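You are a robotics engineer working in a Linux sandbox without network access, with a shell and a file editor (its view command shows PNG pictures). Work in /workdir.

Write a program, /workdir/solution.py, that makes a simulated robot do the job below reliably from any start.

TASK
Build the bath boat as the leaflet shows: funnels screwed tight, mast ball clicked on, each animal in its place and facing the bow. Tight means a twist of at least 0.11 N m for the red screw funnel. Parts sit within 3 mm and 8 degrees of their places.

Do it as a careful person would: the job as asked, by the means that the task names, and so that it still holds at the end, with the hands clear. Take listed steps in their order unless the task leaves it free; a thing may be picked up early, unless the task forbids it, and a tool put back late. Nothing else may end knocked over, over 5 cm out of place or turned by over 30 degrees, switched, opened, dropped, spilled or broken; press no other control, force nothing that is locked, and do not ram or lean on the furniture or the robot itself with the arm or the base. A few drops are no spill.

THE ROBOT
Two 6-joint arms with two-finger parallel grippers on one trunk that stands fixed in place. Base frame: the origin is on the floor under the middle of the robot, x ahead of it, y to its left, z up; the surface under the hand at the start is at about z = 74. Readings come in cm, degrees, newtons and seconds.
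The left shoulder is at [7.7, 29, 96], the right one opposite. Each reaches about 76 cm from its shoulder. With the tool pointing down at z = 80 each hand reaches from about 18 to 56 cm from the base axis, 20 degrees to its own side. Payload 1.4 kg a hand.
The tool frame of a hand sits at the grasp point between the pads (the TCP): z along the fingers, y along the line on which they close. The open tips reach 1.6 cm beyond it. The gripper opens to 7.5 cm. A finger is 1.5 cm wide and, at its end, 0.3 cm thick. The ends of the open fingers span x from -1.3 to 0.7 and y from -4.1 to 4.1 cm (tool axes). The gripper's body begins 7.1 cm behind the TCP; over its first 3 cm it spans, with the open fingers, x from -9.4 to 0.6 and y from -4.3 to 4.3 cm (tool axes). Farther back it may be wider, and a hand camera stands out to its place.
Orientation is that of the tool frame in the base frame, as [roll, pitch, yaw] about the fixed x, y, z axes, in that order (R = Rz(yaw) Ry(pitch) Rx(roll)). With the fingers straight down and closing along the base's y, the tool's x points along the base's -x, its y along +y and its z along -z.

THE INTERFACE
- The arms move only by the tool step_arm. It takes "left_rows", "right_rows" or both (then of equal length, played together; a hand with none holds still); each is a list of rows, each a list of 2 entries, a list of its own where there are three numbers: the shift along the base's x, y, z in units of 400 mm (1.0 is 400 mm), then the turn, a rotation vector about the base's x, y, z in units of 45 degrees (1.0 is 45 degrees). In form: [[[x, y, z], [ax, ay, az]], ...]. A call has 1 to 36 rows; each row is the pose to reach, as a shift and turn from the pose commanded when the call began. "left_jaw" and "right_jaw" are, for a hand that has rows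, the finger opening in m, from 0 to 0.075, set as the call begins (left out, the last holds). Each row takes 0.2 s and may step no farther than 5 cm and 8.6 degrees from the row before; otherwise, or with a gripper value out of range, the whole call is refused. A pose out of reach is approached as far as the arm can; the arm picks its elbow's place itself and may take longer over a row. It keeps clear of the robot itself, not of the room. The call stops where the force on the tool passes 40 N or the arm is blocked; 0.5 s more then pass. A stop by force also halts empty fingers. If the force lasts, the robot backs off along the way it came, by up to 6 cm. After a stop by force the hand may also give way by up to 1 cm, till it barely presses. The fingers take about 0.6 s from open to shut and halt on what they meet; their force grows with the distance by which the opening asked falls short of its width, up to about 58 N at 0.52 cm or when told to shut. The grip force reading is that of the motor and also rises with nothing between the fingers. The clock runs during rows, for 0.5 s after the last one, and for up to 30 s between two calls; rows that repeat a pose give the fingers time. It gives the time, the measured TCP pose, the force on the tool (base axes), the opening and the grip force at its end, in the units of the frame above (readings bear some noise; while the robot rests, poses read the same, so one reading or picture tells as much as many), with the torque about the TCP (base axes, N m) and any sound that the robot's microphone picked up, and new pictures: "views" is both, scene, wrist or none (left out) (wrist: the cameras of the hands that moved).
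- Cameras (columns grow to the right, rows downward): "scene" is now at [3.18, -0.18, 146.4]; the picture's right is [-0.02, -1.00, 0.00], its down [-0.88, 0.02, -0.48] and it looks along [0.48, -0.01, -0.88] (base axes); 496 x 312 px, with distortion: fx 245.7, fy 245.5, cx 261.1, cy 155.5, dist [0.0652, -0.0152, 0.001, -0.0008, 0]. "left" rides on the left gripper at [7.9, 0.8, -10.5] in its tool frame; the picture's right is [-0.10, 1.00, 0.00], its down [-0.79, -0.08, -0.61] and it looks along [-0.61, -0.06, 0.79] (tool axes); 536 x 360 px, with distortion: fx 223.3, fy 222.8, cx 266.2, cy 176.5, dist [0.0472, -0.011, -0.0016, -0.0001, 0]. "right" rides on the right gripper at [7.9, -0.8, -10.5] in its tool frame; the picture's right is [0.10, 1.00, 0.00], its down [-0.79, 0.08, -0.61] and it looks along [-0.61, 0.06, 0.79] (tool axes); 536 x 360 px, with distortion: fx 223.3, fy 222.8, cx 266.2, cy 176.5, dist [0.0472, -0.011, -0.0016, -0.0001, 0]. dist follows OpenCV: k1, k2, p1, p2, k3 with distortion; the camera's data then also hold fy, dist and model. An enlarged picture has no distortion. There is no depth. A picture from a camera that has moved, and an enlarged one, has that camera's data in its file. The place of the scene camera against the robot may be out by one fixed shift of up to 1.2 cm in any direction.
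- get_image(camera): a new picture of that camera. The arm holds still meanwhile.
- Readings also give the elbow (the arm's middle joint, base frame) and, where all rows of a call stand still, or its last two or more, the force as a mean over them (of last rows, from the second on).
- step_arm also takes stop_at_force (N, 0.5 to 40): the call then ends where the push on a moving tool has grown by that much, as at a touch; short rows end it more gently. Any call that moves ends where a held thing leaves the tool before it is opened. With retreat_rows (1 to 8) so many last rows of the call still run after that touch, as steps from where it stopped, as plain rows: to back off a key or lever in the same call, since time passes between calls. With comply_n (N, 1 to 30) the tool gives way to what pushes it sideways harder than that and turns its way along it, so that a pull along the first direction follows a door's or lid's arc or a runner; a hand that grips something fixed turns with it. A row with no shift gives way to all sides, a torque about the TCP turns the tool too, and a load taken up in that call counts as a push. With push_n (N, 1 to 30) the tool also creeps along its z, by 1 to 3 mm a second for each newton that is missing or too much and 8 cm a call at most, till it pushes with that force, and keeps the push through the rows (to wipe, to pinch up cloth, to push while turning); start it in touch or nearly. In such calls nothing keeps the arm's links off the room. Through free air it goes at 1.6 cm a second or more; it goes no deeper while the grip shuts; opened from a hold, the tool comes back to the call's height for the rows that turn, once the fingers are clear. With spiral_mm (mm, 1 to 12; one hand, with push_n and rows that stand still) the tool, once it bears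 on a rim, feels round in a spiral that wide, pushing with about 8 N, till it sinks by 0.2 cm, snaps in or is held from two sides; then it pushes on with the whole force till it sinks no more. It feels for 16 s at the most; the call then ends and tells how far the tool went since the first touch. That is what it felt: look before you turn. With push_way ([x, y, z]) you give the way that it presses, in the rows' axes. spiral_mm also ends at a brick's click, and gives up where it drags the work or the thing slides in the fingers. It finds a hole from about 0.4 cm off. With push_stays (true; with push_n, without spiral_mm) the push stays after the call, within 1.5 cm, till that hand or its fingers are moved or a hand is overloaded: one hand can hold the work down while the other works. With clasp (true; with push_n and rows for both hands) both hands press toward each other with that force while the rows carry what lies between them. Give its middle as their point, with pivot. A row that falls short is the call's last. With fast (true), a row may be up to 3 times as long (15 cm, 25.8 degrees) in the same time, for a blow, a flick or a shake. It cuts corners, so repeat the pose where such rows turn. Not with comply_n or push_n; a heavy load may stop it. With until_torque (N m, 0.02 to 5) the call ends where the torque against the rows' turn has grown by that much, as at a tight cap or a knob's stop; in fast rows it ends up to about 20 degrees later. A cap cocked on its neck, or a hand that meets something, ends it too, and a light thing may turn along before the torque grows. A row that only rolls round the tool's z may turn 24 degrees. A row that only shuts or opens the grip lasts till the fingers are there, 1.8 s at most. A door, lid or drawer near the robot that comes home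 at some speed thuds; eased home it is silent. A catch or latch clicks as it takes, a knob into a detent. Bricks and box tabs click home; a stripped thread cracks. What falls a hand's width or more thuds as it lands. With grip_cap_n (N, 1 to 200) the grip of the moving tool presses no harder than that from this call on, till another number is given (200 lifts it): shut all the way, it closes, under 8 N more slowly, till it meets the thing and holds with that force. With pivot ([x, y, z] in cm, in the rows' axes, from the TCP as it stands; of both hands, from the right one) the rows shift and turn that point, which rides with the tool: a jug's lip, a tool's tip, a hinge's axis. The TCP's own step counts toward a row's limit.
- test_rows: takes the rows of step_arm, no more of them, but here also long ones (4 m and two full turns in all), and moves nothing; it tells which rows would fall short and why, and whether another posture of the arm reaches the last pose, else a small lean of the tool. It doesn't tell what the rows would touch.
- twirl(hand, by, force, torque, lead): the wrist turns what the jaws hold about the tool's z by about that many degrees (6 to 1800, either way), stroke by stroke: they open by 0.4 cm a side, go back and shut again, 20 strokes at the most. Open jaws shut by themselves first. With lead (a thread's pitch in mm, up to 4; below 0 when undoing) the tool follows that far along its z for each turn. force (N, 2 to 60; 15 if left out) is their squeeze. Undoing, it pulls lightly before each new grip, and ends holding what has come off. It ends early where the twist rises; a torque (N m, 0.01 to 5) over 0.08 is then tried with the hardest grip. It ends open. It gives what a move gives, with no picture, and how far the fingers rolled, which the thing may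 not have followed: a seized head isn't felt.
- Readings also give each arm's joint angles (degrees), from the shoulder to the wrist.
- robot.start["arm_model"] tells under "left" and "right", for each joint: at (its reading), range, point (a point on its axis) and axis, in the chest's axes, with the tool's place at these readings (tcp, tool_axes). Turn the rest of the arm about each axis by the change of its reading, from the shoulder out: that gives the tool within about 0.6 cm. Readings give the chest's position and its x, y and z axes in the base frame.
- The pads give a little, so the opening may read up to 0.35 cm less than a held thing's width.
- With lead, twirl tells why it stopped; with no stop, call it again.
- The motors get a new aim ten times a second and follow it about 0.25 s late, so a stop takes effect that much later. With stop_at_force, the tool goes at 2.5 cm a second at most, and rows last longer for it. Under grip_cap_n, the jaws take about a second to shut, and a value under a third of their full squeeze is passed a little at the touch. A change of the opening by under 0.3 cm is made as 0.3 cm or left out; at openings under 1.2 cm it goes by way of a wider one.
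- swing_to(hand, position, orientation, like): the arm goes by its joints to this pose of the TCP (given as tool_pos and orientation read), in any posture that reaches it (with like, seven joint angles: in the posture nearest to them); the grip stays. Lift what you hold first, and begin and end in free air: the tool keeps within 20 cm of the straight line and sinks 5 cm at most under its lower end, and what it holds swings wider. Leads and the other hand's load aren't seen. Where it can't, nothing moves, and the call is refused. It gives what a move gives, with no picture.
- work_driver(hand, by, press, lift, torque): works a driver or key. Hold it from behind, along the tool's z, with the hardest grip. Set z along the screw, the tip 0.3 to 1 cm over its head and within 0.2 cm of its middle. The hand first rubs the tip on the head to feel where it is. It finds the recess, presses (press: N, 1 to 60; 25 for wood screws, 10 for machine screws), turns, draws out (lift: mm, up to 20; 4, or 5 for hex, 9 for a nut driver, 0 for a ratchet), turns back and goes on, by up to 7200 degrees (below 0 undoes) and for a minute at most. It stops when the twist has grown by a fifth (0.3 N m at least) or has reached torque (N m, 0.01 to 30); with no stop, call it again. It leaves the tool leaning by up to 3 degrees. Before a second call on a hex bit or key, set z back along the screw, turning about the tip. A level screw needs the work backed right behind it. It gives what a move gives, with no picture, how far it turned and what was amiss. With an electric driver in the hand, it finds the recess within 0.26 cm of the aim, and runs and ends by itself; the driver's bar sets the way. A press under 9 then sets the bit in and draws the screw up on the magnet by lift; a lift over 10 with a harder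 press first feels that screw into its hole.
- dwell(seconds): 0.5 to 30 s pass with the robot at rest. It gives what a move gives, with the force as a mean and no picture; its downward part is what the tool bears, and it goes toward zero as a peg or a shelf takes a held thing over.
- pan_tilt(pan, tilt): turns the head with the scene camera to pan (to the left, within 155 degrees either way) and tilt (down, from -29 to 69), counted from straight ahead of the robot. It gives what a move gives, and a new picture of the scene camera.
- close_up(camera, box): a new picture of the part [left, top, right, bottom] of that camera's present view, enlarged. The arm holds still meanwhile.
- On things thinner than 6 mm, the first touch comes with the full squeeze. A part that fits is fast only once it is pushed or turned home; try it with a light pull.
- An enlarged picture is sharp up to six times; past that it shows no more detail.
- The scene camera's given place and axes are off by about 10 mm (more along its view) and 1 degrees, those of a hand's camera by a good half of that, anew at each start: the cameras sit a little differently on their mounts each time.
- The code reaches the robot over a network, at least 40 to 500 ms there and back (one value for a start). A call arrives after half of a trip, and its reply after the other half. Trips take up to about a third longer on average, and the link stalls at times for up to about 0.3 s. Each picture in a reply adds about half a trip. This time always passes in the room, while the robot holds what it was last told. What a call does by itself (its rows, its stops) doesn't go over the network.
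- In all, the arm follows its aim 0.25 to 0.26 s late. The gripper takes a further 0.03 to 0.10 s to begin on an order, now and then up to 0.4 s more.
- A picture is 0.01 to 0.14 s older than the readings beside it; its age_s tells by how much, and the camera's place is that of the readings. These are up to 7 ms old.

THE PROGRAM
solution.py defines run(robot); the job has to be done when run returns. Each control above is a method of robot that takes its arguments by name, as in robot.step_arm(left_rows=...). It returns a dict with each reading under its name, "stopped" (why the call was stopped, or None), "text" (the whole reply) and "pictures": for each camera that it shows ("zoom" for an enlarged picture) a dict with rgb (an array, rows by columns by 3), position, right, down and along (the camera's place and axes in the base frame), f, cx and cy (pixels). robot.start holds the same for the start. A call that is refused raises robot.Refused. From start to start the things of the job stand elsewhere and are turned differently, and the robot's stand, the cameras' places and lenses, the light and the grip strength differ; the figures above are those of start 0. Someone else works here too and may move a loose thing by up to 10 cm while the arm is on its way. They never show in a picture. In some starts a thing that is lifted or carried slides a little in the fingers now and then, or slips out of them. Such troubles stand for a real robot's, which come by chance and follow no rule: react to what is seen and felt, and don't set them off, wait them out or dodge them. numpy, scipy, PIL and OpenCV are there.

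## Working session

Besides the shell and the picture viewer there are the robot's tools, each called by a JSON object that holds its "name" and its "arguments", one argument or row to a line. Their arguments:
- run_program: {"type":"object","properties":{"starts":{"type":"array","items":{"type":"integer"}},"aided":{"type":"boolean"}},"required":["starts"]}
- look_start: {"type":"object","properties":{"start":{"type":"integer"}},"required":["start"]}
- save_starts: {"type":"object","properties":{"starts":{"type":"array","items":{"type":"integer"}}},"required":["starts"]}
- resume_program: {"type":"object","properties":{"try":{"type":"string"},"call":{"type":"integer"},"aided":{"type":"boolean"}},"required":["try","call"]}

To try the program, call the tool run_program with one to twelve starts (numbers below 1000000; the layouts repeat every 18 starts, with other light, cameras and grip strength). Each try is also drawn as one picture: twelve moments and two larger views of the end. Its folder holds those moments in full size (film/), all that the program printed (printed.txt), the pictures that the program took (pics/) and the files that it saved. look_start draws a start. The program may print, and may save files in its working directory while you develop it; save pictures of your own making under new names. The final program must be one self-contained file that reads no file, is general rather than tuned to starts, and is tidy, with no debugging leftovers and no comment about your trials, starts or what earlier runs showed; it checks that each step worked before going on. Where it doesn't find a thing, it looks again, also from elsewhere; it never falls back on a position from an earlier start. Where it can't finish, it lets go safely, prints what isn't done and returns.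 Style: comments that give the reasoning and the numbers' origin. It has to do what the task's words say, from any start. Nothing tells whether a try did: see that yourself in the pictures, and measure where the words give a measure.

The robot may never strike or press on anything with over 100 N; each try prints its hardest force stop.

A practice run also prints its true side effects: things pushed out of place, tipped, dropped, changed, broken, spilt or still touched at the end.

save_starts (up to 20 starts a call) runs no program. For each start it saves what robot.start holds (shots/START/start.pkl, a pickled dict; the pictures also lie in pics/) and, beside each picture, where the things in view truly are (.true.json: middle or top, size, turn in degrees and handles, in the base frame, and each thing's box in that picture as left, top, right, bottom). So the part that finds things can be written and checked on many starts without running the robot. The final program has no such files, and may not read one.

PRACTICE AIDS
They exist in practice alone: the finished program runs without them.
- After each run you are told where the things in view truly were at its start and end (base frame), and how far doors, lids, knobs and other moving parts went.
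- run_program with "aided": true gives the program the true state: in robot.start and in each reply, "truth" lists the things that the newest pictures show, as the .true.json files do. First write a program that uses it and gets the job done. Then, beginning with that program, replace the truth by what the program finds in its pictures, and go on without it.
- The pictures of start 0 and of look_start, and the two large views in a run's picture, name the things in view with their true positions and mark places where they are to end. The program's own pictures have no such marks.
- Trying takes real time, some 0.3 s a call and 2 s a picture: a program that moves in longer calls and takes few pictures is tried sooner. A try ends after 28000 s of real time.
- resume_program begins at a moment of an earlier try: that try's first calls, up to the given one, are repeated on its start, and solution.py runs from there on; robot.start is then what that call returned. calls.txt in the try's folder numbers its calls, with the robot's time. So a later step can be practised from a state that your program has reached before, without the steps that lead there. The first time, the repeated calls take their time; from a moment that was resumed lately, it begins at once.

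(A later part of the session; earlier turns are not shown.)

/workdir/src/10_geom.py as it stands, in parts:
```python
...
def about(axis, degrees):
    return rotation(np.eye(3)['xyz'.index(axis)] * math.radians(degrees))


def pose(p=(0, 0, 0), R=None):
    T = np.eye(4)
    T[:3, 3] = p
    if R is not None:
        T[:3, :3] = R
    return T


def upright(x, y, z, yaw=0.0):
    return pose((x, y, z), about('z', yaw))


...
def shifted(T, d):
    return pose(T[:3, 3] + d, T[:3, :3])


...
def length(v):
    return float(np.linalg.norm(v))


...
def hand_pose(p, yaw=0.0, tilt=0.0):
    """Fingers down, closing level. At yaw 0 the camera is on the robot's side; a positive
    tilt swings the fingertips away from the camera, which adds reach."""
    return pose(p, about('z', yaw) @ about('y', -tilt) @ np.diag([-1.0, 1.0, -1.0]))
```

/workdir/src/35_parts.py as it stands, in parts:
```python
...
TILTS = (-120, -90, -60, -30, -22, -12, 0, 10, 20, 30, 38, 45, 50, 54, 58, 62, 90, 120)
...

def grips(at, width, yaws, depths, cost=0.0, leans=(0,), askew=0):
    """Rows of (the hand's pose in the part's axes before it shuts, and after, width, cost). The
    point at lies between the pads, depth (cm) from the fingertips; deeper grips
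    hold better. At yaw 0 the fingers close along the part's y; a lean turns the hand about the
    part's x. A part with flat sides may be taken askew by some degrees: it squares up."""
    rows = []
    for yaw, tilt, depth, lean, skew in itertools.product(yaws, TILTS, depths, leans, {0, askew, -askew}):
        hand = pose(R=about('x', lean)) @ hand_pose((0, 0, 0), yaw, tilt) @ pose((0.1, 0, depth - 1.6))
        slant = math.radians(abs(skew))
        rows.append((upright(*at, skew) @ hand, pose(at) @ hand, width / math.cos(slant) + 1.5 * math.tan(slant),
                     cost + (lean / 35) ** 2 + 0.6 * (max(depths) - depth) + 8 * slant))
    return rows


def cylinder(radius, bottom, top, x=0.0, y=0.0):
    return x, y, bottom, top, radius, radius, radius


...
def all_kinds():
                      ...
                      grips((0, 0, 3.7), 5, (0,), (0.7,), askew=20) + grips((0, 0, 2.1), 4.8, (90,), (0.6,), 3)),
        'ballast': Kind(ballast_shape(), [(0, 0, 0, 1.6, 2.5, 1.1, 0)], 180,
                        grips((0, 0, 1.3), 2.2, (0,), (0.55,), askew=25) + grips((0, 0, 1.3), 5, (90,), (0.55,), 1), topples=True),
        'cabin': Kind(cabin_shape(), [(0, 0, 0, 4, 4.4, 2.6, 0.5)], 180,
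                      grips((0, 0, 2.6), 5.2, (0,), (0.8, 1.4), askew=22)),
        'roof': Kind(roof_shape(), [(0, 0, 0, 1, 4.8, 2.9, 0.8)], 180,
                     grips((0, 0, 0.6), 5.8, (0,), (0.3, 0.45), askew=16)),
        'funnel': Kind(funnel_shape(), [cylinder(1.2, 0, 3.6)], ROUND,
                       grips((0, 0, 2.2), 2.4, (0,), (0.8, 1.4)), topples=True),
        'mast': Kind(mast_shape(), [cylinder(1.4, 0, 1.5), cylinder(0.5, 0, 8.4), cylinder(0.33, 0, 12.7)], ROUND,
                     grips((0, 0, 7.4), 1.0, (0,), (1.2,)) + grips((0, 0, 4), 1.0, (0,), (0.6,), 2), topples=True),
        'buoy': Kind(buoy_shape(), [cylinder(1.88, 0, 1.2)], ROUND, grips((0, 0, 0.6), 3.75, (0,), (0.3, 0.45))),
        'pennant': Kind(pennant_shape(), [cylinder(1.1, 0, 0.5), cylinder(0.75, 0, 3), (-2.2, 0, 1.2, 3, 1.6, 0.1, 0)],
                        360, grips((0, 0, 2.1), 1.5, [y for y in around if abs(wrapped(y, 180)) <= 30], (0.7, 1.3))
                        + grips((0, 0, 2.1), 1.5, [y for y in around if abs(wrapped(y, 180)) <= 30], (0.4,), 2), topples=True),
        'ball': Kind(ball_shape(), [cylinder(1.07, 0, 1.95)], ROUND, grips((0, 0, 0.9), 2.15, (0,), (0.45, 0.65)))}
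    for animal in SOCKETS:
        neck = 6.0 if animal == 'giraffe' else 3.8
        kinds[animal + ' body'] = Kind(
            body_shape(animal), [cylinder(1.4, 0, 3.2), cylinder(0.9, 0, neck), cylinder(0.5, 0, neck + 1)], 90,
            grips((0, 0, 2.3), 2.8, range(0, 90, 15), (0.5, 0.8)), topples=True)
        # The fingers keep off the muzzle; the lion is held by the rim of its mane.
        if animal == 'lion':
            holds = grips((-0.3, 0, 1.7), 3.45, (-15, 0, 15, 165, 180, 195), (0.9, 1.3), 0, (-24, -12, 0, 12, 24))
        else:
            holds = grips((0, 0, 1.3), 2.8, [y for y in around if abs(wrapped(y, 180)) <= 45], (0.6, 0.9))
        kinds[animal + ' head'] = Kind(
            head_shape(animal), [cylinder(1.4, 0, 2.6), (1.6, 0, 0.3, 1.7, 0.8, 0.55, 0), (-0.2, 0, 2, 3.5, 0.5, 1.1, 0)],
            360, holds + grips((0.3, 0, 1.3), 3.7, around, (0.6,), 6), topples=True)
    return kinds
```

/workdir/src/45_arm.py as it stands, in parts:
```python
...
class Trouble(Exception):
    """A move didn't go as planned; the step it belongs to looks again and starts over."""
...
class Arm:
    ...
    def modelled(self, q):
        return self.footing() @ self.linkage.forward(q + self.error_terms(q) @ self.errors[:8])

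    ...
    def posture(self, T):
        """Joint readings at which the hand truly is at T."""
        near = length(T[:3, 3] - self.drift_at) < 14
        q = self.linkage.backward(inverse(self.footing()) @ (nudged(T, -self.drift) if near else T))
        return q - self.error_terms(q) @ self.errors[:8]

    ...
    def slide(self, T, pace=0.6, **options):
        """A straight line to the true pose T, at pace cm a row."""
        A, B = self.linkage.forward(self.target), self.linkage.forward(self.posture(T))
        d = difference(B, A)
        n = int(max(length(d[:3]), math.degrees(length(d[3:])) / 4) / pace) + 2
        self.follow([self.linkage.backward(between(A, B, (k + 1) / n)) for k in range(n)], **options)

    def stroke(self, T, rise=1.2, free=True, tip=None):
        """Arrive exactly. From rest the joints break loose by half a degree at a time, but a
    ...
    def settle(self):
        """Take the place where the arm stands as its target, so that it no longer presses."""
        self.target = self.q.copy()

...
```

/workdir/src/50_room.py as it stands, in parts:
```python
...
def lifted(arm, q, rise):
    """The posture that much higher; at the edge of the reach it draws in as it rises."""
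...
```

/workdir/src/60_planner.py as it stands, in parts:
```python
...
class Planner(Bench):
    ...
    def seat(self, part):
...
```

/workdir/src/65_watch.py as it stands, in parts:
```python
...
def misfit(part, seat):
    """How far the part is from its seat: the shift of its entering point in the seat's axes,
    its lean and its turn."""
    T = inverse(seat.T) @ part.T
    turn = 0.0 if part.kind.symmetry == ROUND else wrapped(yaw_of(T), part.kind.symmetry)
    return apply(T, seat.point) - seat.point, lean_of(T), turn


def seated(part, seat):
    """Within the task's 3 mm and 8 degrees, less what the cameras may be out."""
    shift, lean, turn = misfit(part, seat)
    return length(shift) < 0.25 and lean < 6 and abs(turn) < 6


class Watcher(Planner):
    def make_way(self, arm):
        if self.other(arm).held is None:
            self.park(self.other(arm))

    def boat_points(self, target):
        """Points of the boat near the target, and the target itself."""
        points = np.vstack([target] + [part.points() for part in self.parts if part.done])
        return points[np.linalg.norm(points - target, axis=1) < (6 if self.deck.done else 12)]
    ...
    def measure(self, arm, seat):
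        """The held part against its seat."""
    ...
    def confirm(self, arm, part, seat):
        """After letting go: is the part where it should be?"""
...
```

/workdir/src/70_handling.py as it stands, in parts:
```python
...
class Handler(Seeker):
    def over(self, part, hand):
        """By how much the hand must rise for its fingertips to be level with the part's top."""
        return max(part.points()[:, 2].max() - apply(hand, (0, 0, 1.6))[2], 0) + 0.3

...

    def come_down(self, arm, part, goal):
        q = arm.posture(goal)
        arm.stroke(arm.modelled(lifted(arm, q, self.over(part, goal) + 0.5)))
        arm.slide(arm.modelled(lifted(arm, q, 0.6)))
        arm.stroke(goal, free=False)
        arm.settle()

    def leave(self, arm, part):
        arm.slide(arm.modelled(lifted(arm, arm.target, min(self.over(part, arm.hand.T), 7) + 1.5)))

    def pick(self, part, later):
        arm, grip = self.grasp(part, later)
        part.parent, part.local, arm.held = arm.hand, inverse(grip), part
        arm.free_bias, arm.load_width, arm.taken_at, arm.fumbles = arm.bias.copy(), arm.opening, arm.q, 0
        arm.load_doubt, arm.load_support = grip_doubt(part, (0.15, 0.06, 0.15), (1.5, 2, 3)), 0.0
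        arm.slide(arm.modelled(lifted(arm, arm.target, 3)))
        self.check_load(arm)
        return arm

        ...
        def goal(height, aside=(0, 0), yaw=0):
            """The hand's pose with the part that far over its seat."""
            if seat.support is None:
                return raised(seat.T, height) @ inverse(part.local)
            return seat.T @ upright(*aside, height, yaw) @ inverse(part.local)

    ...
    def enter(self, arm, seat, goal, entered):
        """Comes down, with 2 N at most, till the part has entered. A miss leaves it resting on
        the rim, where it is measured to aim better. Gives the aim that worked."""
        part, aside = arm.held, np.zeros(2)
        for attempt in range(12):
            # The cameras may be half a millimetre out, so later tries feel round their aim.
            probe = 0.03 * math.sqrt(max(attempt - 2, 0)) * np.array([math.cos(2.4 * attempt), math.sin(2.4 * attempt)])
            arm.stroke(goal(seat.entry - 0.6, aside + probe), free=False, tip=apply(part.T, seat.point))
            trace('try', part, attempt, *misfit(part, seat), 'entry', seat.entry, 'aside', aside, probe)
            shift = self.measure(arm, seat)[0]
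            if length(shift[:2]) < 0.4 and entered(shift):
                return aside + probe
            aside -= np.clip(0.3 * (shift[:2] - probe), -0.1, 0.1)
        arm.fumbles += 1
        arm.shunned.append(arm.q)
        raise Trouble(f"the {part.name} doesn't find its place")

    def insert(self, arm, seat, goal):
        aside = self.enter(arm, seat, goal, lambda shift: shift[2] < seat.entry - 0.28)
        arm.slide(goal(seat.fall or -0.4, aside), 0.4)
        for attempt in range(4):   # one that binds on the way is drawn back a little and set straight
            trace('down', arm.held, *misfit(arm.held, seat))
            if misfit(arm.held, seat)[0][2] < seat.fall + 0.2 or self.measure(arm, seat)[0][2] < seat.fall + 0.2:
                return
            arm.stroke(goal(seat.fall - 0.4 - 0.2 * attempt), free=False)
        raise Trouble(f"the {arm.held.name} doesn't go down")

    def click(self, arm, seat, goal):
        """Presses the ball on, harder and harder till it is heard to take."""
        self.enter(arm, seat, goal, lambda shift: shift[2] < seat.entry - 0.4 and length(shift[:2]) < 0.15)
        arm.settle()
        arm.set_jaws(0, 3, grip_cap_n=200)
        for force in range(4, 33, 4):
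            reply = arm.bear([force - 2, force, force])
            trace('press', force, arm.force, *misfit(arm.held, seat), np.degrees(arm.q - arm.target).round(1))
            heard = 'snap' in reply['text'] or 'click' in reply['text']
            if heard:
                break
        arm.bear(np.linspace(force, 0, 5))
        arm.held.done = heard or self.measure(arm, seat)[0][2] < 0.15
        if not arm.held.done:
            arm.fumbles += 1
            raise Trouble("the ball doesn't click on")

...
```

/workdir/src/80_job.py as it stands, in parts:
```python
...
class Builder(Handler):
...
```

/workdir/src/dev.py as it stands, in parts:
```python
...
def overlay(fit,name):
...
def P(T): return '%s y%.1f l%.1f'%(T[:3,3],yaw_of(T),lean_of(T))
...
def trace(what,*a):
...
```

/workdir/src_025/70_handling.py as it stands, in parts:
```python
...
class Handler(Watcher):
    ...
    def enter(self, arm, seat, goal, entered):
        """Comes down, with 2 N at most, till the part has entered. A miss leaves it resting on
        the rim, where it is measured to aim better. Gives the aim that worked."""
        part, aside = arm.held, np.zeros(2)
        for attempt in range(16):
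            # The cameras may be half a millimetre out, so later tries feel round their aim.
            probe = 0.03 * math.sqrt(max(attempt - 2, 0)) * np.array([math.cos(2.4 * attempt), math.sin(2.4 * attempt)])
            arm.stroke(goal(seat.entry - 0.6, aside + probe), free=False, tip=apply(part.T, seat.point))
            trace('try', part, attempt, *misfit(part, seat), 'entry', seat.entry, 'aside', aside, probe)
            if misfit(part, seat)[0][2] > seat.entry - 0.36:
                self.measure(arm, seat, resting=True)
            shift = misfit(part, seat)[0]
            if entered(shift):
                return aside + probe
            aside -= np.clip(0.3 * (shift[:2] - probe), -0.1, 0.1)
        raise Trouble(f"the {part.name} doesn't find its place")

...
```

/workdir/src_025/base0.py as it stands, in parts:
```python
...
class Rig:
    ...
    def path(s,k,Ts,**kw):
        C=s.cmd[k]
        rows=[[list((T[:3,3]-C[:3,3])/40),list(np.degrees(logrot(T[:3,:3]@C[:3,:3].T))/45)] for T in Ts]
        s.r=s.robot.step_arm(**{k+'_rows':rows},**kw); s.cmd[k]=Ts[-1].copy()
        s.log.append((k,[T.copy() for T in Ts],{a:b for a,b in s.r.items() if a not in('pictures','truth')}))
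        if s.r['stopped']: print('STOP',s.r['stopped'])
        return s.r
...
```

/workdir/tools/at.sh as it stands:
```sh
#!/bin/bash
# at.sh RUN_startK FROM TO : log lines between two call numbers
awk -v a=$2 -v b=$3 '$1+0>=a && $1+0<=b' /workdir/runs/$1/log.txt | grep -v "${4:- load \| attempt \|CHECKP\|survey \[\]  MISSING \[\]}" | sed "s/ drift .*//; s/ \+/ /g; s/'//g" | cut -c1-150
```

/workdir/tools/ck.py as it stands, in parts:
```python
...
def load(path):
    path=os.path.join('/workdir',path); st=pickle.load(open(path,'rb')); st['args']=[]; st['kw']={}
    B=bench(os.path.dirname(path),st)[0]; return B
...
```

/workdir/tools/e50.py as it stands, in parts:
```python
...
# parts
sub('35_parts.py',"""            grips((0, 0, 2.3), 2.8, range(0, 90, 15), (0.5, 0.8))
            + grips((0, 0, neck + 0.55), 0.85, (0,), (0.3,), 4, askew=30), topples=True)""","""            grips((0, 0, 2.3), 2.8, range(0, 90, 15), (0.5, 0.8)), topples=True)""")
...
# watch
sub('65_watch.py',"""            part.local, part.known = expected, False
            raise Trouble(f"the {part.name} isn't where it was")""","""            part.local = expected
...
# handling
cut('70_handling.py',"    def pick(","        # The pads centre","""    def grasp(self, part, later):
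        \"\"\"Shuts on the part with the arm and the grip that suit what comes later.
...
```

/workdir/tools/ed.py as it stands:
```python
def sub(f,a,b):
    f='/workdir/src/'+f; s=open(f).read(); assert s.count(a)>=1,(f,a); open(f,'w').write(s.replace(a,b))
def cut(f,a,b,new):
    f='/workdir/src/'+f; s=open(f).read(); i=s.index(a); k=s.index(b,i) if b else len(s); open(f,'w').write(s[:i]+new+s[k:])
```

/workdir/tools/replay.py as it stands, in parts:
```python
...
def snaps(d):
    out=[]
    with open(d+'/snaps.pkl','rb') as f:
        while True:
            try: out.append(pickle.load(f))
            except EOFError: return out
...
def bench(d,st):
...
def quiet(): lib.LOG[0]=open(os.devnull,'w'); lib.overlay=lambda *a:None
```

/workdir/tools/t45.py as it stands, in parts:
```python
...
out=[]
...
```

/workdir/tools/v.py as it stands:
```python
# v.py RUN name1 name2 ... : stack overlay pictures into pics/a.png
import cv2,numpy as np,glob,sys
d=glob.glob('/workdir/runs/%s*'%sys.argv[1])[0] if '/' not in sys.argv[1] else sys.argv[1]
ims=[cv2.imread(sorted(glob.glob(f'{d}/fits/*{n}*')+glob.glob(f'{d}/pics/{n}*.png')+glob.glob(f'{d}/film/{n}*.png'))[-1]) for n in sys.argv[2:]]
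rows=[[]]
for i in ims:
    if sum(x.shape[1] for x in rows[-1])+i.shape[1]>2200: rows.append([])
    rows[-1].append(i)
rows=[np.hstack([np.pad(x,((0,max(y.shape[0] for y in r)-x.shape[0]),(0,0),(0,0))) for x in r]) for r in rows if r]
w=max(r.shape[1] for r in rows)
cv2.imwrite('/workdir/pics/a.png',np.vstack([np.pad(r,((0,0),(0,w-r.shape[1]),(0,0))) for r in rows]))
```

```bash
cd /workdir/tools && python - <<'E'
from ed import *
cut('35_parts.py','def grips(','def cylinder(','''def grips(at, width, yaws, depths, cost=0.0, leans=(0,), askew=0, short=False):
    """Rows of (the hand's pose in the part's axes before it shuts, and after, width, cost). The
    point at lies between the pads, depth (cm) from the fingertips; deeper grips hold better.
    At yaw 0 the fingers close along the part's y; a lean turns the hand about the part's x.
    A part with flat sides may be taken askew by some degrees: it squares up. A round one at the
    very end of the arm's reach may be taken short of its middle, as far as friction holds it."""
    rows = []
    for yaw, tilt, depth, lean, skew in itertools.product(yaws, TILTS, depths, leans, {0, askew, -askew}):
        hand = pose(R=about('x', lean)) @ hand_pose((0, 0, 0), yaw, tilt) @ pose((0.1, 0, depth - 1.6))
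        slant = math.radians(abs(skew))
        rows.append((upright(*at, skew) @ hand, pose(at) @ hand, width / math.cos(slant) + 1.5 * math.tan(slant),
                     cost + (lean / 35) ** 2 + 0.6 * (max(depths) - depth) + 8 * slant))
        if short and 45 <= tilt <= 58 and depth == min(depths):
            for share, extra in ((0.27, 5), (0.55, 9)):   # of the radius
                back = shifted(pose(at) @ hand, about('z', yaw)[:, 0] * -share * width / 2)
                rows.append((back, back, width, cost + extra))
    return rows


''')
sub('35_parts.py',"grips((0, 0, 2.2), 2.4, (0,), (0.8, 1.4))","grips((0, 0, 2.2), 2.4, (0,), (0.8, 1.4), short=True)")
sub('35_parts.py',"grips((0, 0, 0.6), 3.75, (0,), (0.3, 0.45))","grips((0, 0, 0.6), 3.75, (0,), (0.3, 0.45), short=True)")
sub('35_parts.py',"range(0, 90, 15), (0.5, 0.8))","range(0, 90, 15), (0.5, 0.8), short=True)")
sub('35_parts.py',"<= 45], (0.6, 0.9))","<= 45], (0.6, 0.9), short=True)")
cut('65_watch.py','def seated(','class Watcher','''def seated(part, seat):
    """Within the task's 3 mm and 8 degrees, less what the cameras may be out. Once a part is
    down, its seat leaves it 2 mm of play at most, so sideways a rough check will do."""
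    shift, lean, turn = misfit(part, seat)
    return abs(shift[2]) < 0.22 and length(shift[:2]) < 0.35 and lean < 6 and abs(turn) < 6


''')
cut('70_handling.py','    def come_down(','    def leave(','''    def come_down(self, arm, part, goal):
        """With the elbow nearly straight a stroke may miss by millimetres; the next one allows for that."""
        q, aim = arm.posture(goal), goal
        arm.stroke(arm.modelled(lifted(arm, q, self.over(part, goal) + 0.5)))
        arm.slide(arm.modelled(lifted(arm, q, 0.6)))
        for _ in range(3):
            arm.stroke(aim, free=False)
            miss = (goal - arm.hand.T)[:3, 3]
            trace('come down', part, miss)
            if length(miss) < 0.3:
                break
            aim = shifted(aim, np.clip(0.6 * miss, -0.3, 0.3))
        arm.settle()
        if length(miss) > 0.75:
            arm.shunned.append(q)
            raise Trouble(f"the fingers don't get round the {part.name}")

''')
cut('70_handling.py','    def insert(','    def click(','''    def insert(self, arm, seat, goal):
        def height():
            return misfit(arm.held, seat)[0][2]

        for attempt in range(4):
            if height() > seat.entry - 0.28:
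                aside = self.enter(arm, seat, goal, lambda shift: shift[2] < seat.entry - 0.28)
                if not seat.fall or height() > seat.fall + 0.2:
                    arm.slide(goal(seat.fall or -0.4, aside), 0.4)
            else:   # it binds on the way, so it is drawn back a little and set straight
                arm.stroke(goal(seat.fall - 0.2 - 0.2 * attempt), free=False)
            trace('down', arm.held, *misfit(arm.held, seat))
            if height() < seat.fall + 0.2 or self.measure(arm, seat)[0][2] < seat.fall + 0.2:
                return
        raise Trouble(f"the {arm.held.name} doesn't go down")

''')
sub('70_handling.py',"shift[2] < seat.entry - 0.4 and length(shift[:2]) < 0.15","shift[2] < seat.entry - 0.4 and length(shift[:2]) < 0.2")
E
cat ../src/42_eyes.py
```

```text
class Eye:
    """One of the three cameras; frame is where it truly is."""

    def __init__(self, robot, name, frame, data):
        self.robot, self.name, self.frame = robot, name, frame
        self.balance = colour_balance(data['rgb'])
        self.lens = Picture(data, frame, self.balance)
        self.k1, self.k2 = data['dist'][:2] if data.get('dist') is not None else (0, 0)

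    def whole(self):
        return Picture(self.robot.get_image(camera=self.name)['pictures'][self.name], self.frame, self.balance)

    def zoom(self, points, margin=0.5):
        """An enlarged picture of the points and of margin (cm) around them."""
        lens = self.lens
        X = apply(inverse(self.frame.T), points)
        ideal = np.clip(lens.pixels(X) - lens.centre, -1.5 * lens.f, 1.5 * lens.f)
        r2 = np.sum(ideal ** 2, 1, keepdims=True) / lens.f ** 2
        pixels = np.clip(lens.centre + ideal * (1 + self.k1 * r2 + self.k2 * r2 ** 2), 0, lens.size)
        pad = margin * lens.f / max(np.median(X[:, 2]), 5)
        low, high = pixels.min(0) - pad, pixels.max(0) + pad
        size = lens.size * np.clip(((high - low) / lens.size).max(), 1 / 6, 1)   # sharp up to six times
        corner = np.clip((low + high - size) / 2, 0, lens.size - size)
        box = [round(float(v), 1) for v in (*corner, *(corner + size))]
        return Picture(self.robot.close_up(camera=self.name, box=box)['pictures']['zoom'], self.frame, self.balance)


class Part(Frame):
    """A part of the boat. known: its place has been seen. done: it sits on the boat."""

    def __init__(self, name, kind):
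        super().__init__(np.eye(4), shape=kind.shape)
        self.name, self.kind, self.known, self.done = name, kind, False, False
        self.support = self.home = None   # what it goes on, and its seat there
        self.share = 0.0   # how well the head last saw its colours where it stands

    def attach(self, parent):
        self.local, self.parent = self.T if parent is None else inverse(parent.T) @ self.T, parent

    def points(self):
        return apply(self.T, self.kind.points)

    def doubt(self):
        """It is to be looked for anew, with less trust in what is seen here from afar."""
        self.attach(None)
        self.known = False
        self.kind.doubted.append(self.T[:2, 3].copy())


def on_table(shift, turn):
    """The doubt of something that stands flat on the table."""
    return spread((shift, shift, 0.01), (0.05, 0.05, turn))


def colour_share(picture, thing, others):
    """How much of what should be seen of the thing has its colours and stands out from the ground."""
    outline = picture.project(apply(thing.T, thing.shape.vertices))
    axes = np.linspace(np.maximum(outline.min(0) - 4, 0), np.minimum(outline.max(0) + 4, picture.size - 1), 28).T
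    grid = np.stack(np.meshgrid(*axes), -1).reshape(-1, 2)
    index, depth, paint, owner = cast(picture, [thing] + [other for other in others if other is not thing], grid)
    paints = nearest_paint(len(grid), index, depth, np.where(owner == 0, paint, PAINT['any']))
    ground = paints == PAINT['table']
    seen = ~ground & (paints != PAINT['any'])
    if seen.sum() < 8:
        return 0.0
    features = colour_features(picture.colours(grid[None])[0])
    match = paint_match(features[seen], paints[seen])
    if ground.sum() > 8:
        match *= np.clip(np.linalg.norm(features[seen] - np.median(features[ground], 0), axis=1) / 0.15, 0, 1)
    return float(match.mean())


def standing(T):
    return lean_of(T) < 20


def recognise(picture, part, others, radius, turn=180, camera_doubts=None, starts=None):
    """Seeks a loose part within radius (cm) and turn (degrees) of where it is thought to be, or
    of each of the starts. Leaves it at the best place and gives that place's merit, 0 to 1."""
    kind = part.kind
    step = 5 if kind.radius > 10 else 10 if kind.radius > 2.7 else 20
    best, results, tried = (0.0, {part: part.local}), [], []
    for part.local in starts or [part.local]:
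        half = min(turn, kind.symmetry / 2 if standing(part.T) else 180)
        yaws = np.arange(-half, half + 1, step) if half > ROUND / 2 else [0]
        results += seek(picture, part, others, radius, yaws, max(0.12, kind.radius / 35))
    for score, T in sorted(results, key=lambda result: -result[0]):
        if len(tried) == (8 if starts else 3) or tried and score < 0.75 * tried[0][0]:
            break
        if all(length(difference(T @ same, other)[3:]) > math.radians(2 * step) for _, other in tried for same in kind.turns):
            tried.append((score, T))
            part.local, reach = T, max(0.25, kind.radius / 18)
            doubt = on_table(1, 0.01 if kind.symmetry == ROUND else 10)
            if not standing(T):
                doubt = about_point(spread((1, 1, 0.1), (6, 6, 10)), -T[:3, :3] @ kind.middle)
            doubts = {part: doubt, **(camera_doubts or {})}
            fit = Fit(doubts, [([picture], [part], others)], (reach, reach / 2.5), 90)
            support, count = fit.support(part)
            merit = support * min(1, count / 30) * math.sqrt(colour_share(picture, part, others))
            merit *= 1 if standing(T) else 0.9   # some look the same either way up
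            best = max(best, (merit, {frame: frame.local for frame in doubts}), key=lambda entry: entry[0])
            fit.undo()
    for frame, local in best[1].items():
        frame.local = local
    return best[0]


def square_up(picture, part, others):
    """From above, only the faint edges of its square peg tell how an animal's body is turned.
    They stand out from the grain once the steps are summed along each edge."""
    start, shape, scores = part.local, part.shape, {}
    straight = shape.sharp & (np.linalg.norm(np.diff(shape.vertices[shape.edges], axis=1)[:, 0], axis=1) > 0.6)
    shifts = np.stack(np.meshgrid(*[np.arange(-4, 5)] * 2), -1).reshape(-1, 1, 2)
    for yaw in range(-45, 45, 3):
        part.local = start @ upright(0, 0, 0, yaw)
        outline = Outline(picture, part, [part] + [other for other in others if other is not part])
        members = outline.edge[:, None] == np.flatnonzero(straight)
        a, b = [np.log(picture.colours(outline.found + shifts + side * outline.normal).sum(-1) + 24) for side in (1.5, -1.5)]
        counts = members.sum(0)
        scores[yaw] = (np.tanh(np.abs((a - b) @ members) / (counts + 3) / 0.15) @ counts).max() / (counts.sum() + 40)
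    part.local = start @ upright(0, 0, 0, max(scores, key=scores.get))


def visible(lens, camera, points, things):
    """Which of the points a camera would see from that pose."""
    picture, X = copy.copy(lens), apply(inverse(camera), points)
    picture.frame = Frame(camera)
    index, depth, _, _ = cast(picture, things, picture.pixels(X))
    inside = ((picture.pixels(X) > 0) & (picture.pixels(X) < picture.size)).all(1)
    return inside & ~np.isin(np.arange(len(X)), index[depth < X[index, 2] - 0.3])


class Plan:
    """The table from straight above, put together from pictures; rows run along x."""

    CELL, NEAR, FAR, SIDE = 0.25, 16, 88, 64

    def __init__(self, pictures):
        self.picture = pictures[0]
        x, y = np.meshgrid(np.arange(self.NEAR, self.FAR, self.CELL), np.arange(-self.SIDE, self.SIDE, self.CELL),
                           indexing='ij')
        self.points = np.stack([x, y, np.full(x.shape, TABLE + 1)], -1)
        self.rgb, self.seen = np.zeros(x.shape + (3,), np.float32), np.zeros(x.shape, bool)
        for picture in pictures:
            pixels = picture.project(self.points)
            inside = ((pixels > 1) & (pixels < picture.size - 2)).all(-1)
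            self.rgb[inside] = picture.colours(pixels)[inside]
            self.seen |= inside
        self.table = np.median(self.rgb[self.seen], 0)
        self.features = colour_features(self.rgb)
        change = self.features - colour_features(self.table)
        self.lightness, self.chroma = change[..., 0], np.hypot(change[..., 1], change[..., 2])

    def disc(self, radius):
        return cv2.getStructuringElement(cv2.MORPH_ELLIPSE, (2 * int(radius / self.CELL) + 1,) * 2)

    def cover(self, things):
        """The cells that these things hide, or that no picture shows."""
        mask = np.zeros(self.seen.shape, np.uint8)
        for thing in things:
            pixels = self.picture.project(apply(thing.T, thing.shape.vertices))
            cells = (self.picture.on_plane(pixels, TABLE + 1)[:, 1::-1] - (-self.SIDE, self.NEAR)) / self.CELL
            cv2.fillConvexPoly(mask, cv2.convexHull(np.clip(cells, -5000, 5000).astype(np.int32)), 1)
        return (cv2.dilate(mask, self.disc(0.5)) > 0) | ~self.seen

    def closed(self, mask, radius):
        return cv2.morphologyEx(mask.astype(np.uint8), cv2.MORPH_CLOSE, self.disc(radius))

    def foreign(self, things):
        """Cells that are plainly not table; darker ones may be shadows."""
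        return self.closed(((self.lightness > 0.13) | (self.chroma > 0.08)) & ~self.cover(things), 1)

    def beyond(self, things):
        """The leaflet and the floor: foreign patches far wider than any loose part."""
        return cv2.morphologyEx(self.foreign(things), cv2.MORPH_OPEN, self.disc(7))

    def patches(self, mask, least):
        """Middles and inner radii of the patches whose inner radius is at least that (cm)."""
        depth = cv2.GaussianBlur(cv2.distanceTransform(mask, cv2.DIST_L2, 5) * self.CELL, (0, 0), 4 * least)
        peaks = np.argwhere((depth > least) & (depth == cv2.dilate(depth, self.disc(1))))
        found = []
        for cell in sorted(map(tuple, peaks), key=lambda cell: -depth[cell]):
            if all(length(self.points[cell] - point) > 1.3 * size + 1 for point, size in found):
                found.append((self.points[cell], depth[cell]))
        return found

    def spots(self, things, kinds):
        """For each patch that none of the things explains, the kinds whose size and colours it has."""
        free = ~self.cover(things)
        coloured = (self.chroma > 0.11) & free
        if min(kind.radius for kind in kinds) > 10:
            searches = [(self.closed(coloured, 1.3), 2.5, kinds)]
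        else:
            free &= self.beyond(things) == 0
            plain = np.where(free & ~coloured, self.lightness, 0)
            ground = cv2.medianBlur((plain * 200 + 128).clip(0, 255).astype(np.uint8), 55) / 200 - 0.64
            pale = free & ~coloured & (plain > ground + 0.075) & (ground < 0.08)
            searches = [(self.closed(coloured & free, 0.8), 0.33, [kind for kind in kinds if not kind.grey]),
                        (self.closed(pale, 0.8), 0.5, [kind for kind in kinds if kind.grey])]
        for mask, least, sought in searches:
            for spot, size in self.patches(mask, least):
                near = self.features[np.linalg.norm(self.points - spot, axis=-1) < max(size, 0.8)]
                yield spot, [kind for kind in sought if 0.3 * kind.girth < size < 1.6 * kind.girth + 0.4 and np.mean(
                    np.max([paint_match(near, paint) for paint in kind.paints], 0) > 0.4) > 0.3]

    def walls(self, things):
        """The leaflet as a row of upright blocks, 30 cm high; floor beside the table is none."""
        mask = self.foreign(things) & cv2.dilate(self.beyond(things), self.disc(5))
        blocks = []
        for first in range(0, mask.shape[1], 12):
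            rows = np.flatnonzero(mask[:, first:first + 12].sum(1) > 3)
            if len(rows) and self.points[rows[0], first, 0] > 45:
                x, y = self.points[rows[0], first, :2]
                blocks.append((x + 10, y + 1.5, 1, 0, TABLE + 30, 10.5, 1.5, 0))
        return np.array(blocks, np.float32).reshape(-1, 8)


def survey(eye, parts, scenery):
    """Finds the parts whose places aren't known, the two large ones first. Gives the plan."""
    plan = Plan([eye.zoom([(x, y, TABLE) for x in (Plan.NEAR, Plan.FAR) for y in (-2 * side, side * Plan.SIDE)])
                 for side in (1, -1)])
    for large in (True, False):
        wanted = [part for part in parts if not part.known and (part.kind.radius > 10) == large]
        others = scenery + [part for part in parts if part.known]
        candidates = []
        sample = {part.kind: part for part in wanted}
        for spot, kinds in plan.spots(others, list(sample)) if wanted else []:
            picture = eye.zoom([spot], 22 if large else 11) if kinds else None
            for kind in kinds:
                part = sample[kind]
                at = picture.on_plane(picture.project(spot), TABLE + kind.bulk)
                part.parent, part.local = None, upright(at[0], at[1], TABLE)
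                merit = recognise(picture, part, others, 1.5 + kind.radius / 3)
                merit -= 0.25 * sum(length(part.T[:2, 3] - place) < 3 for place in kind.doubted)
                candidates.append((merit, part.name, part.local, colour_share(picture, part, others)))
        taken = []
        for merit, name, T, share in sorted(candidates, key=lambda candidate: -candidate[0]):
            part = next((part for part in wanted if part.name == name and not part.known), None)
            # The large two can't be mistaken, but fit badly as long as the camera isn't calibrated.
            if part and merit > (0.15 if large else 0.4) and all(
                    length(T[:3, 3] - other.T[:3, 3]) > other.kind.girth + 1 for other in taken):
                part.local, part.known, part.share = T, True, share
                taken.append(part)
        trace('survey', candidates, parts, plan)
    return plan
```

```bash
cd /workdir/tools && python - <<'E'
from ed import *
cut('70_handling.py','    def insert(','    def click(','''    def insert(self, arm, seat, goal):
        def entered(shift):
            return shift[2] < seat.entry - 0.28 and length(shift[:2]) < 0.4

        def down(shift):
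            return shift[2] < seat.fall + 0.2

        for attempt in range(4):
            if not entered(misfit(arm.held, seat)[0]):
                aside = self.enter(arm, seat, goal, entered)
                if not (seat.fall and down(misfit(arm.held, seat)[0])):
                    arm.slide(goal(seat.fall or -0.4, aside), 0.4)
            else:   # it binds on the way, so it is drawn back a little and set straight
                arm.stroke(goal(seat.fall - 0.2 - 0.2 * attempt), free=False)
            trace('down', arm.held, *misfit(arm.held, seat))
            if down(misfit(arm.held, seat)[0]) or down(self.measure(arm, seat)[0]):
                return
        raise Trouble(f"the {arm.held.name} doesn't go down")

''')
sub('70_handling.py',"            if length(shift[:2]) < 0.4 and entered(shift):","            if entered(shift):")
E
cd /workdir; grep -h " confirm " runs/031_start*/log.txt | awk '$NF<0.55' | cut -c1-120; tools/at.sh 031_start39 1075 1125 | head -20
```

```text
1296 2152 confirm lion head [ 0.16 -0.42  0.  ] 0.00 -1.86 0.52
1097 1890 confirm buoy [0.28 0.01 0.  ] 0.00 0.00 0.30
 410  718 confirm roof [0.59 0.51 0.  ] 0.01 18.18 0.32
1004 1646 confirm buoy [0.33 0.62 0.  ] 0.00 0.00 0.33
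1317 2158 confirm fox body [ 0.03 -0.03 -0.14] 0.99 0.15 0.49
1248 2446 confirm fox body [ 0.05  0.05 -0.11] 0.41 -0.00 0.54
1168 2108 confirm fox body [ 0.1  -0.06 -0.13] 1.71 0.46 0.53
1274 2324 confirm lion head [-0.06 -0.02 -0.02] 0.59 3.21 0.54
1080 1861 refind buoy 0.54 [ 0.34 0.01 -0. ] [-0. -0. -0.] 0.00
1084 1869 grip buoy right 2.84 tilt 50.00 miss [-0.44 -0.05 -0.16] width 3.75 3.40 [-14. 75. 33. 22. 1. -1.]
1087 1871 stopover buoy [ 46.04 -21. 74. ] y0.0 l0.0 16.43 4.71
1097 1890 confirm buoy [0.28 0.01 0. ] 0.00 0.00 0.30
1097 1890 TROUBLE the buoy isnt where it was put
1100 1895 survey [] MISSING [buoy]
1101 1895 survey [(buoy, array([ 46.1, -21.2]))] buoy 0.32 MISSING [buoy]
1102 1895 lost buoy [ 46.08 -21.16 74. ] y0.0 l0.0 [array([ 46., -21., 74.]), array([ 45.8 , -21.03, 74. ])]
1105 1903 inspect buoy [ 46. -21. 74.] 0.73 [ 46.01 -21.12 74. ] y-0.0 l0.0
1111 1912 refind buoy 0.72 [-0.11 -0.05 0. ] [ 0. -0. 0.] 0.00
1115 1920 grip buoy right 3.33 tilt 12.00 miss [-0.17 0.06 0.13] width 3.75 3.46 [13. 68. 39. 87. -0. -5.]
1121 1931 observer left -3.50 [-23. -21. 112. 35. 8. 4.]
```

```bash
cd /workdir/tools && tail -n 3 /tmp/a.txt; tail -n 3 /tmp/b.txt; python - <<'E'
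import pickle,numpy as np,collections
np.set_printoptions(precision=2,suppress=True,linewidth=170)
R=pickle.load(open('/workdir/off/t45_37.pkl','rb'))+pickle.load(open('/workdir/off/t45_43.pkl','rb'))
by=collections.defaultdict(list)
for r,n,name,a in R: by[name].append(a)
for k,v in by.items():
    v=np.array(v); print('%-13s'%k,len(v),'lat',np.nanmedian(np.hypot(v[...,0],v[...,1]),0),np.nanmax(np.hypot(v[...,0],v[...,1]),0),'lean',np.nanmean(v[...,3],0),'sup',np.nanmean(v[...,5],0),np.nanmean(v[...,6],0),np.nanmean(v[...,7],0),np.isnan(v[...,0]).sum(0))
for r,n,name,a in R:
    if not abs(a[0,:3]-a[1,:3]).max()<.12: print(r,n,name,a[0],a[1])
E
```

```text
Traceback (most recent call last):
  File "<stdin>", line 3, in <module>
FileNotFoundError: [Errno 2] No such file or directory: '/workdir/off/t45_43.pkl'
```

```bash
cd /workdir/tools; cat /tmp/bash_jobs.1000/6c863a0ede6e/stderr; ls -la ../off/*.pkl; pgrep -af t45; free -m
```

```text
bash: line 361: 10346 Killed                     python t45.py 43 44 45 46 47 48 > /tmp/b.txt 2>&1
tail: option used in invalid context -- 3
-rw-r--r-- 1 agent agent 35814 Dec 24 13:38 ../off/body.pkl
-rw-r--r-- 1 agent agent 36885 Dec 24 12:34 ../off/meet.pkl
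-rw-r--r-- 1 agent agent 20229 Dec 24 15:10 ../off/t45_37.pkl
               total        used        free      shared  buff/cache   available
Mem:            3984         354        3617          13         237        3630
Swap:              0           0           0
```

```bash
cd /workdir/tools && python - <<'E'
import pickle,numpy as np,collections
np.set_printoptions(precision=2,suppress=True,linewidth=170)
R=pickle.load(open('/workdir/off/t45_37.pkl','rb'))
by=collections.defaultdict(list)
for r,n,name,a in R: by[name].append(a)
for k,v in by.items():
    v=np.array(v); print('%-13s'%k,len(v),'lat',np.nanmedian(np.hypot(v[...,0],v[...,1]),0),np.nanmax(np.hypot(v[...,0],v[...,1]),0),'lean',np.nanmean(v[...,3],0),'sup',np.nanmean(v[...,5],0),np.nanmean(v[...,6],0),np.nanmean(v[...,7],0),np.isnan(v[...,0]).sum(0))
for r,n,name,a in R:
    if not abs(a[0,:3]-a[1,:3]).max()<.12: print(r,n,name,a[0],a[1])
E
cat picmap.py; python - <<'E'
import sys,resource; sys.path.insert(0,'/workdir/tools')
from replay import *
quiet(); m=lambda:resource.getrusage(0).ru_maxrss//1024
print(m()); d='/workdir/runs/031_start43'; S=snaps(d); print(m(),len(S))
for st in [s for s in S if s['what']=='measure'][:6]:
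    B,a,k=bench(d,st); print(m(),end=' '); B.measure(*a); print(m())
E
```

```text
wheel         6 lat [0.08 0.08] [0.08 0.09] lean [0.25 0.25] sup [0.77 0.77] [0.81 0.8 ] [0.81 0.8 ] [0 0]
ballast       8 lat [0.06 0.06] [0.15 0.15] lean [0.46 0.44] sup [0.8 0.8] [0.74 0.74] [0.74 0.74] [0 0]
deck          6 lat [0.09 0.1 ] [0.2  0.21] lean [0.29 0.26] sup [0.72 0.73] [0.74 0.74] [0.74 0.74] [0 0]
cabin         6 lat [0.05 0.05] [0.07 0.09] lean [0.26 0.3 ] sup [0.76 0.77] [0.89 0.89] [0.73 0.73] [0 0]
roof          6 lat [0.04 0.04] [0.07 0.08] lean [0.26 0.26] sup [0.72 0.75] [0.54 0.58] [0.73 0.73] [0 0]
funnel        12 lat [0.04 0.04] [0.08 0.08] lean [0.4  0.41] sup [0.87 0.87] [0.62 0.63] [0.8 0.8] [0 0]
mast          6 lat [0.06 0.06] [0.08 0.08] lean [0.27 0.28] sup [0.89 0.89] [0.76 0.76] [0.3  0.28] [0 0]
buoy          13 lat [0.09 0.08] [0.36 0.36] lean [0.68 0.61] sup [0.75 0.76] [0.84 0.85] [0.49 0.47] [0 0]
pennant       6 lat [0.04 0.04] [0.06 0.05] lean [0.34 0.35] sup [0.83 0.83] [0.88 0.89] [0.16 0.16] [0 0]
ball          7 lat [0.08 0.08] [0.13 0.11] lean [0.36 0.34] sup [0.63 0.65] [0.74 0.73] [0.53 0.51] [0 0]
giraffe body  6 lat [0.06 0.07] [0.08 0.09] lean [0.91 0.9 ] sup [0.78 0.76] [0.75 0.75] [0.24 0.27] [0 0]
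lion body     6 lat [0.05 0.05] [0.09 0.09] lean [0.32 0.32] sup [0.58 0.6 ] [0.72 0.73] [0.41 0.4 ] [0 0]
fox body      6 lat [0.05 0.05] [0.08 0.07] lean [0.34 0.36] sup [0.6  0.61] [0.71 0.71] [0.44 0.44] [0 0]
giraffe head  6 lat [0.06 0.06] [0.11 0.12] lean [0.55 0.59] sup [0.64 0.65] [0.86 0.86] [0.02 0.02] [0 0]
lion head     6 lat [0.05 0.07] [0.08 0.11] lean [0.48 0.74] sup [0.56 0.56] [0.77 0.78] [0.51 0.52] [0 0]
fox head      6 lat [0.07 0.07] [0.09 0.09] lean [1.43 1.37] sup [0.65 0.65] [0.73 0.74] [0.2 0.2] [0 0]
38 895 buoy [ 0.06  0.34 10.51  1.01  0.    0.69  0.7   0.25] [-0.06  0.02 10.57  0.21  0.    0.75  0.74  0.12]
import glob,re
def picmap(d):
    calls=[int(l.split()[0]) for l in open(d+'/calls.txt') if re.search('close_up|get_image|pan_tilt',l)]
    files=[f[:-4] for f in sorted(glob.glob(d+'/pics/*.png'),key=lambda f:int(f.split('/')[-1].split('_')[0])) if '/000_' not in f]
    assert len(calls)==len(files),(len(calls),len(files))
    return dict(zip(calls,files))
76
77 139
122 122
122 122
122 122
122 122
122 122
122 122
```

```bash
cd /workdir/tools && sed -i 's/^  S=snaps(d)$/  S=snaps(d); import resource; print(run,resource.getrusage(0).ru_maxrss\/\/1024,flush=True)/' t45.py && (ulimit -v 2500000; timeout 560 python t45.py 43 44 45 > /tmp/a.txt 2>&1 &  timeout 560 python t45.py 46 47 48 > /tmp/b.txt 2>&1; wait); tail -n 12 /tmp/a.txt; tail -n 12 /tmp/b.txt; dmesg 2>/dev/null | tail -n 3
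```

```text
43 77
44 285
45 622
46 80
47 431
48 765
```

```bash
cd /workdir/tools && python - <<'E'
import pickle,numpy as np,collections
np.set_printoptions(precision=2,suppress=True,linewidth=170)
R=pickle.load(open('/workdir/off/t45_43.pkl','rb'))+pickle.load(open('/workdir/off/t45_46.pkl','rb'))
v=np.array([a for r,n,name,a in R]); print(len(v),np.nanmean(np.hypot(v[...,0],v[...,1]),0),np.nanmean(v[...,3],0),np.nanmean(v[...,5],0),np.isnan(v[...,0]).sum(0))
for r,n,name,a in R:
    if not abs(a[0,:3]-a[1,:3]).max()<.1: print(r,n,name,a[0],a[1])
E
cat > t46.py <<'E'
from replay import *
import lib
f=Builder.fit
def g(s,*a):
    x=f(s,*a); overlay(x,'c'); return x
from lib import overlay
Builder.fit=g
for run,n in (('39',1097),('45',1004)):
    d='/workdir/runs/031_start'+run
    st=[s for s in snaps(d) if s['what']=='confirm' and n-8<s['n']<n][0]
    B,a,k=bench(d,st)
    try: B.confirm(*a)
    except Trouble as e: print(e)
E
python t46.py; cd ..; python tools/v.py /workdir/off 1097_c 1004_c
```

```text
102 [0.07 0.08] [0.47 0.45] [0.74 0.74] [1 1]
43 393 roof [ 1.23  0.85  2.03  1.81 -0.69  0.45  0.83  0.61] [ 1.6   0.77  2.29  0.96 -1.43  0.64  0.86  0.52]
44 197 wheel [nan nan nan nan nan nan nan nan] [nan nan nan nan nan nan nan nan]
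1097    0 confirm buoy [0.28 0.01 0.  ] 0.00 0.00 0.30
the buoy isn't where it was put
1004    0 confirm buoy [0.33 0.62 0.  ] 0.00 0.00 0.33
the buoy isn't where it was put
```

View /workdir/pics/a.png

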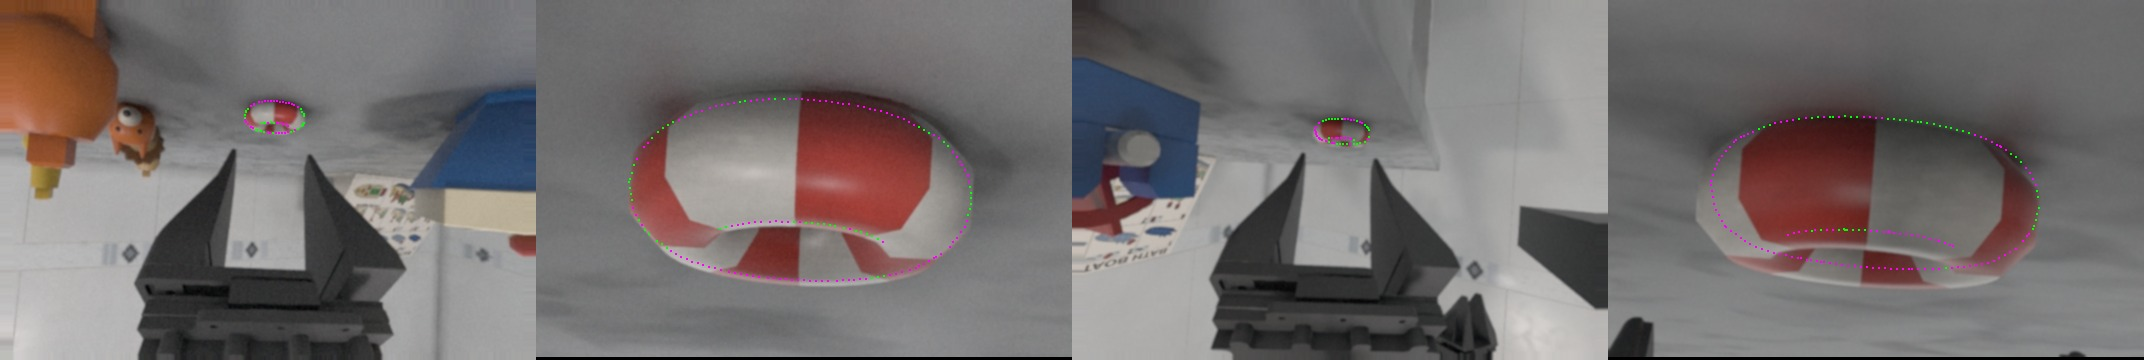

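```bash
cd /workdir && tools/at.sh 031_start45 985 1004 | head; python - <<'E'
import cv2,numpy as np,json,glob
ims=[]
for n in range(18):
    f=f'/workdir/shots/{n}/pics/000_scene'; d=json.load(open(f+'.json')); im=cv2.imread(f+'.png')
    x,y=np.meshgrid(np.arange(85,12,-.5),np.arange(75,-75,-.5),indexing='ij'); P=np.stack([x,y,x*0+74],-1)-d['position']
    X=np.stack([P@np.array(d[k]) for k in('right','down','along')],-1); u=X[...,:2]/X[...,2:]; r2=(u**2).sum(-1,keepdims=True)
    u=u*(1+d['dist'][0]*r2+d['dist'][1]*r2**2)*d['f']+(d['cx'],d['cy'])
    o=cv2.remap(im,u[...,0].astype('f'),u[...,1].astype('f'),1)
    for yy in(-45,45): cv2.line(o,(int((75-yy)*2),0),(int((75-yy)*2),146),(0,0,255),1)
    cv2.putText(o,str(n),(2,14),0,.5,(0,255,255)); ims.append(np.pad(o,((2,2),(2,2),(0,0))))
cv2.imwrite('pics/a.png',np.vstack([np.hstack(ims[k:k+6]) for k in(0,6,12)]))
E
```

```text
 986 1614 refind buoy 0.52 [ 0.49 -0.27 0. ] [-0. -0. 0.] 0.00
 990 1622 grip buoy right 4.34 tilt 50.00 miss [-0.21 -0.01 -0.08] width 3.75 3.55 [-37. 76. 29. 41. -37. -43.]
 993 1624 stopover buoy [33.38 12. 74. ] y0.0 l0.0 17.67 4.96
1004 1646 confirm buoy [0.33 0.62 0. ] 0.00 0.00 0.33
1004 1646 TROUBLE the buoy isnt where it was put
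```

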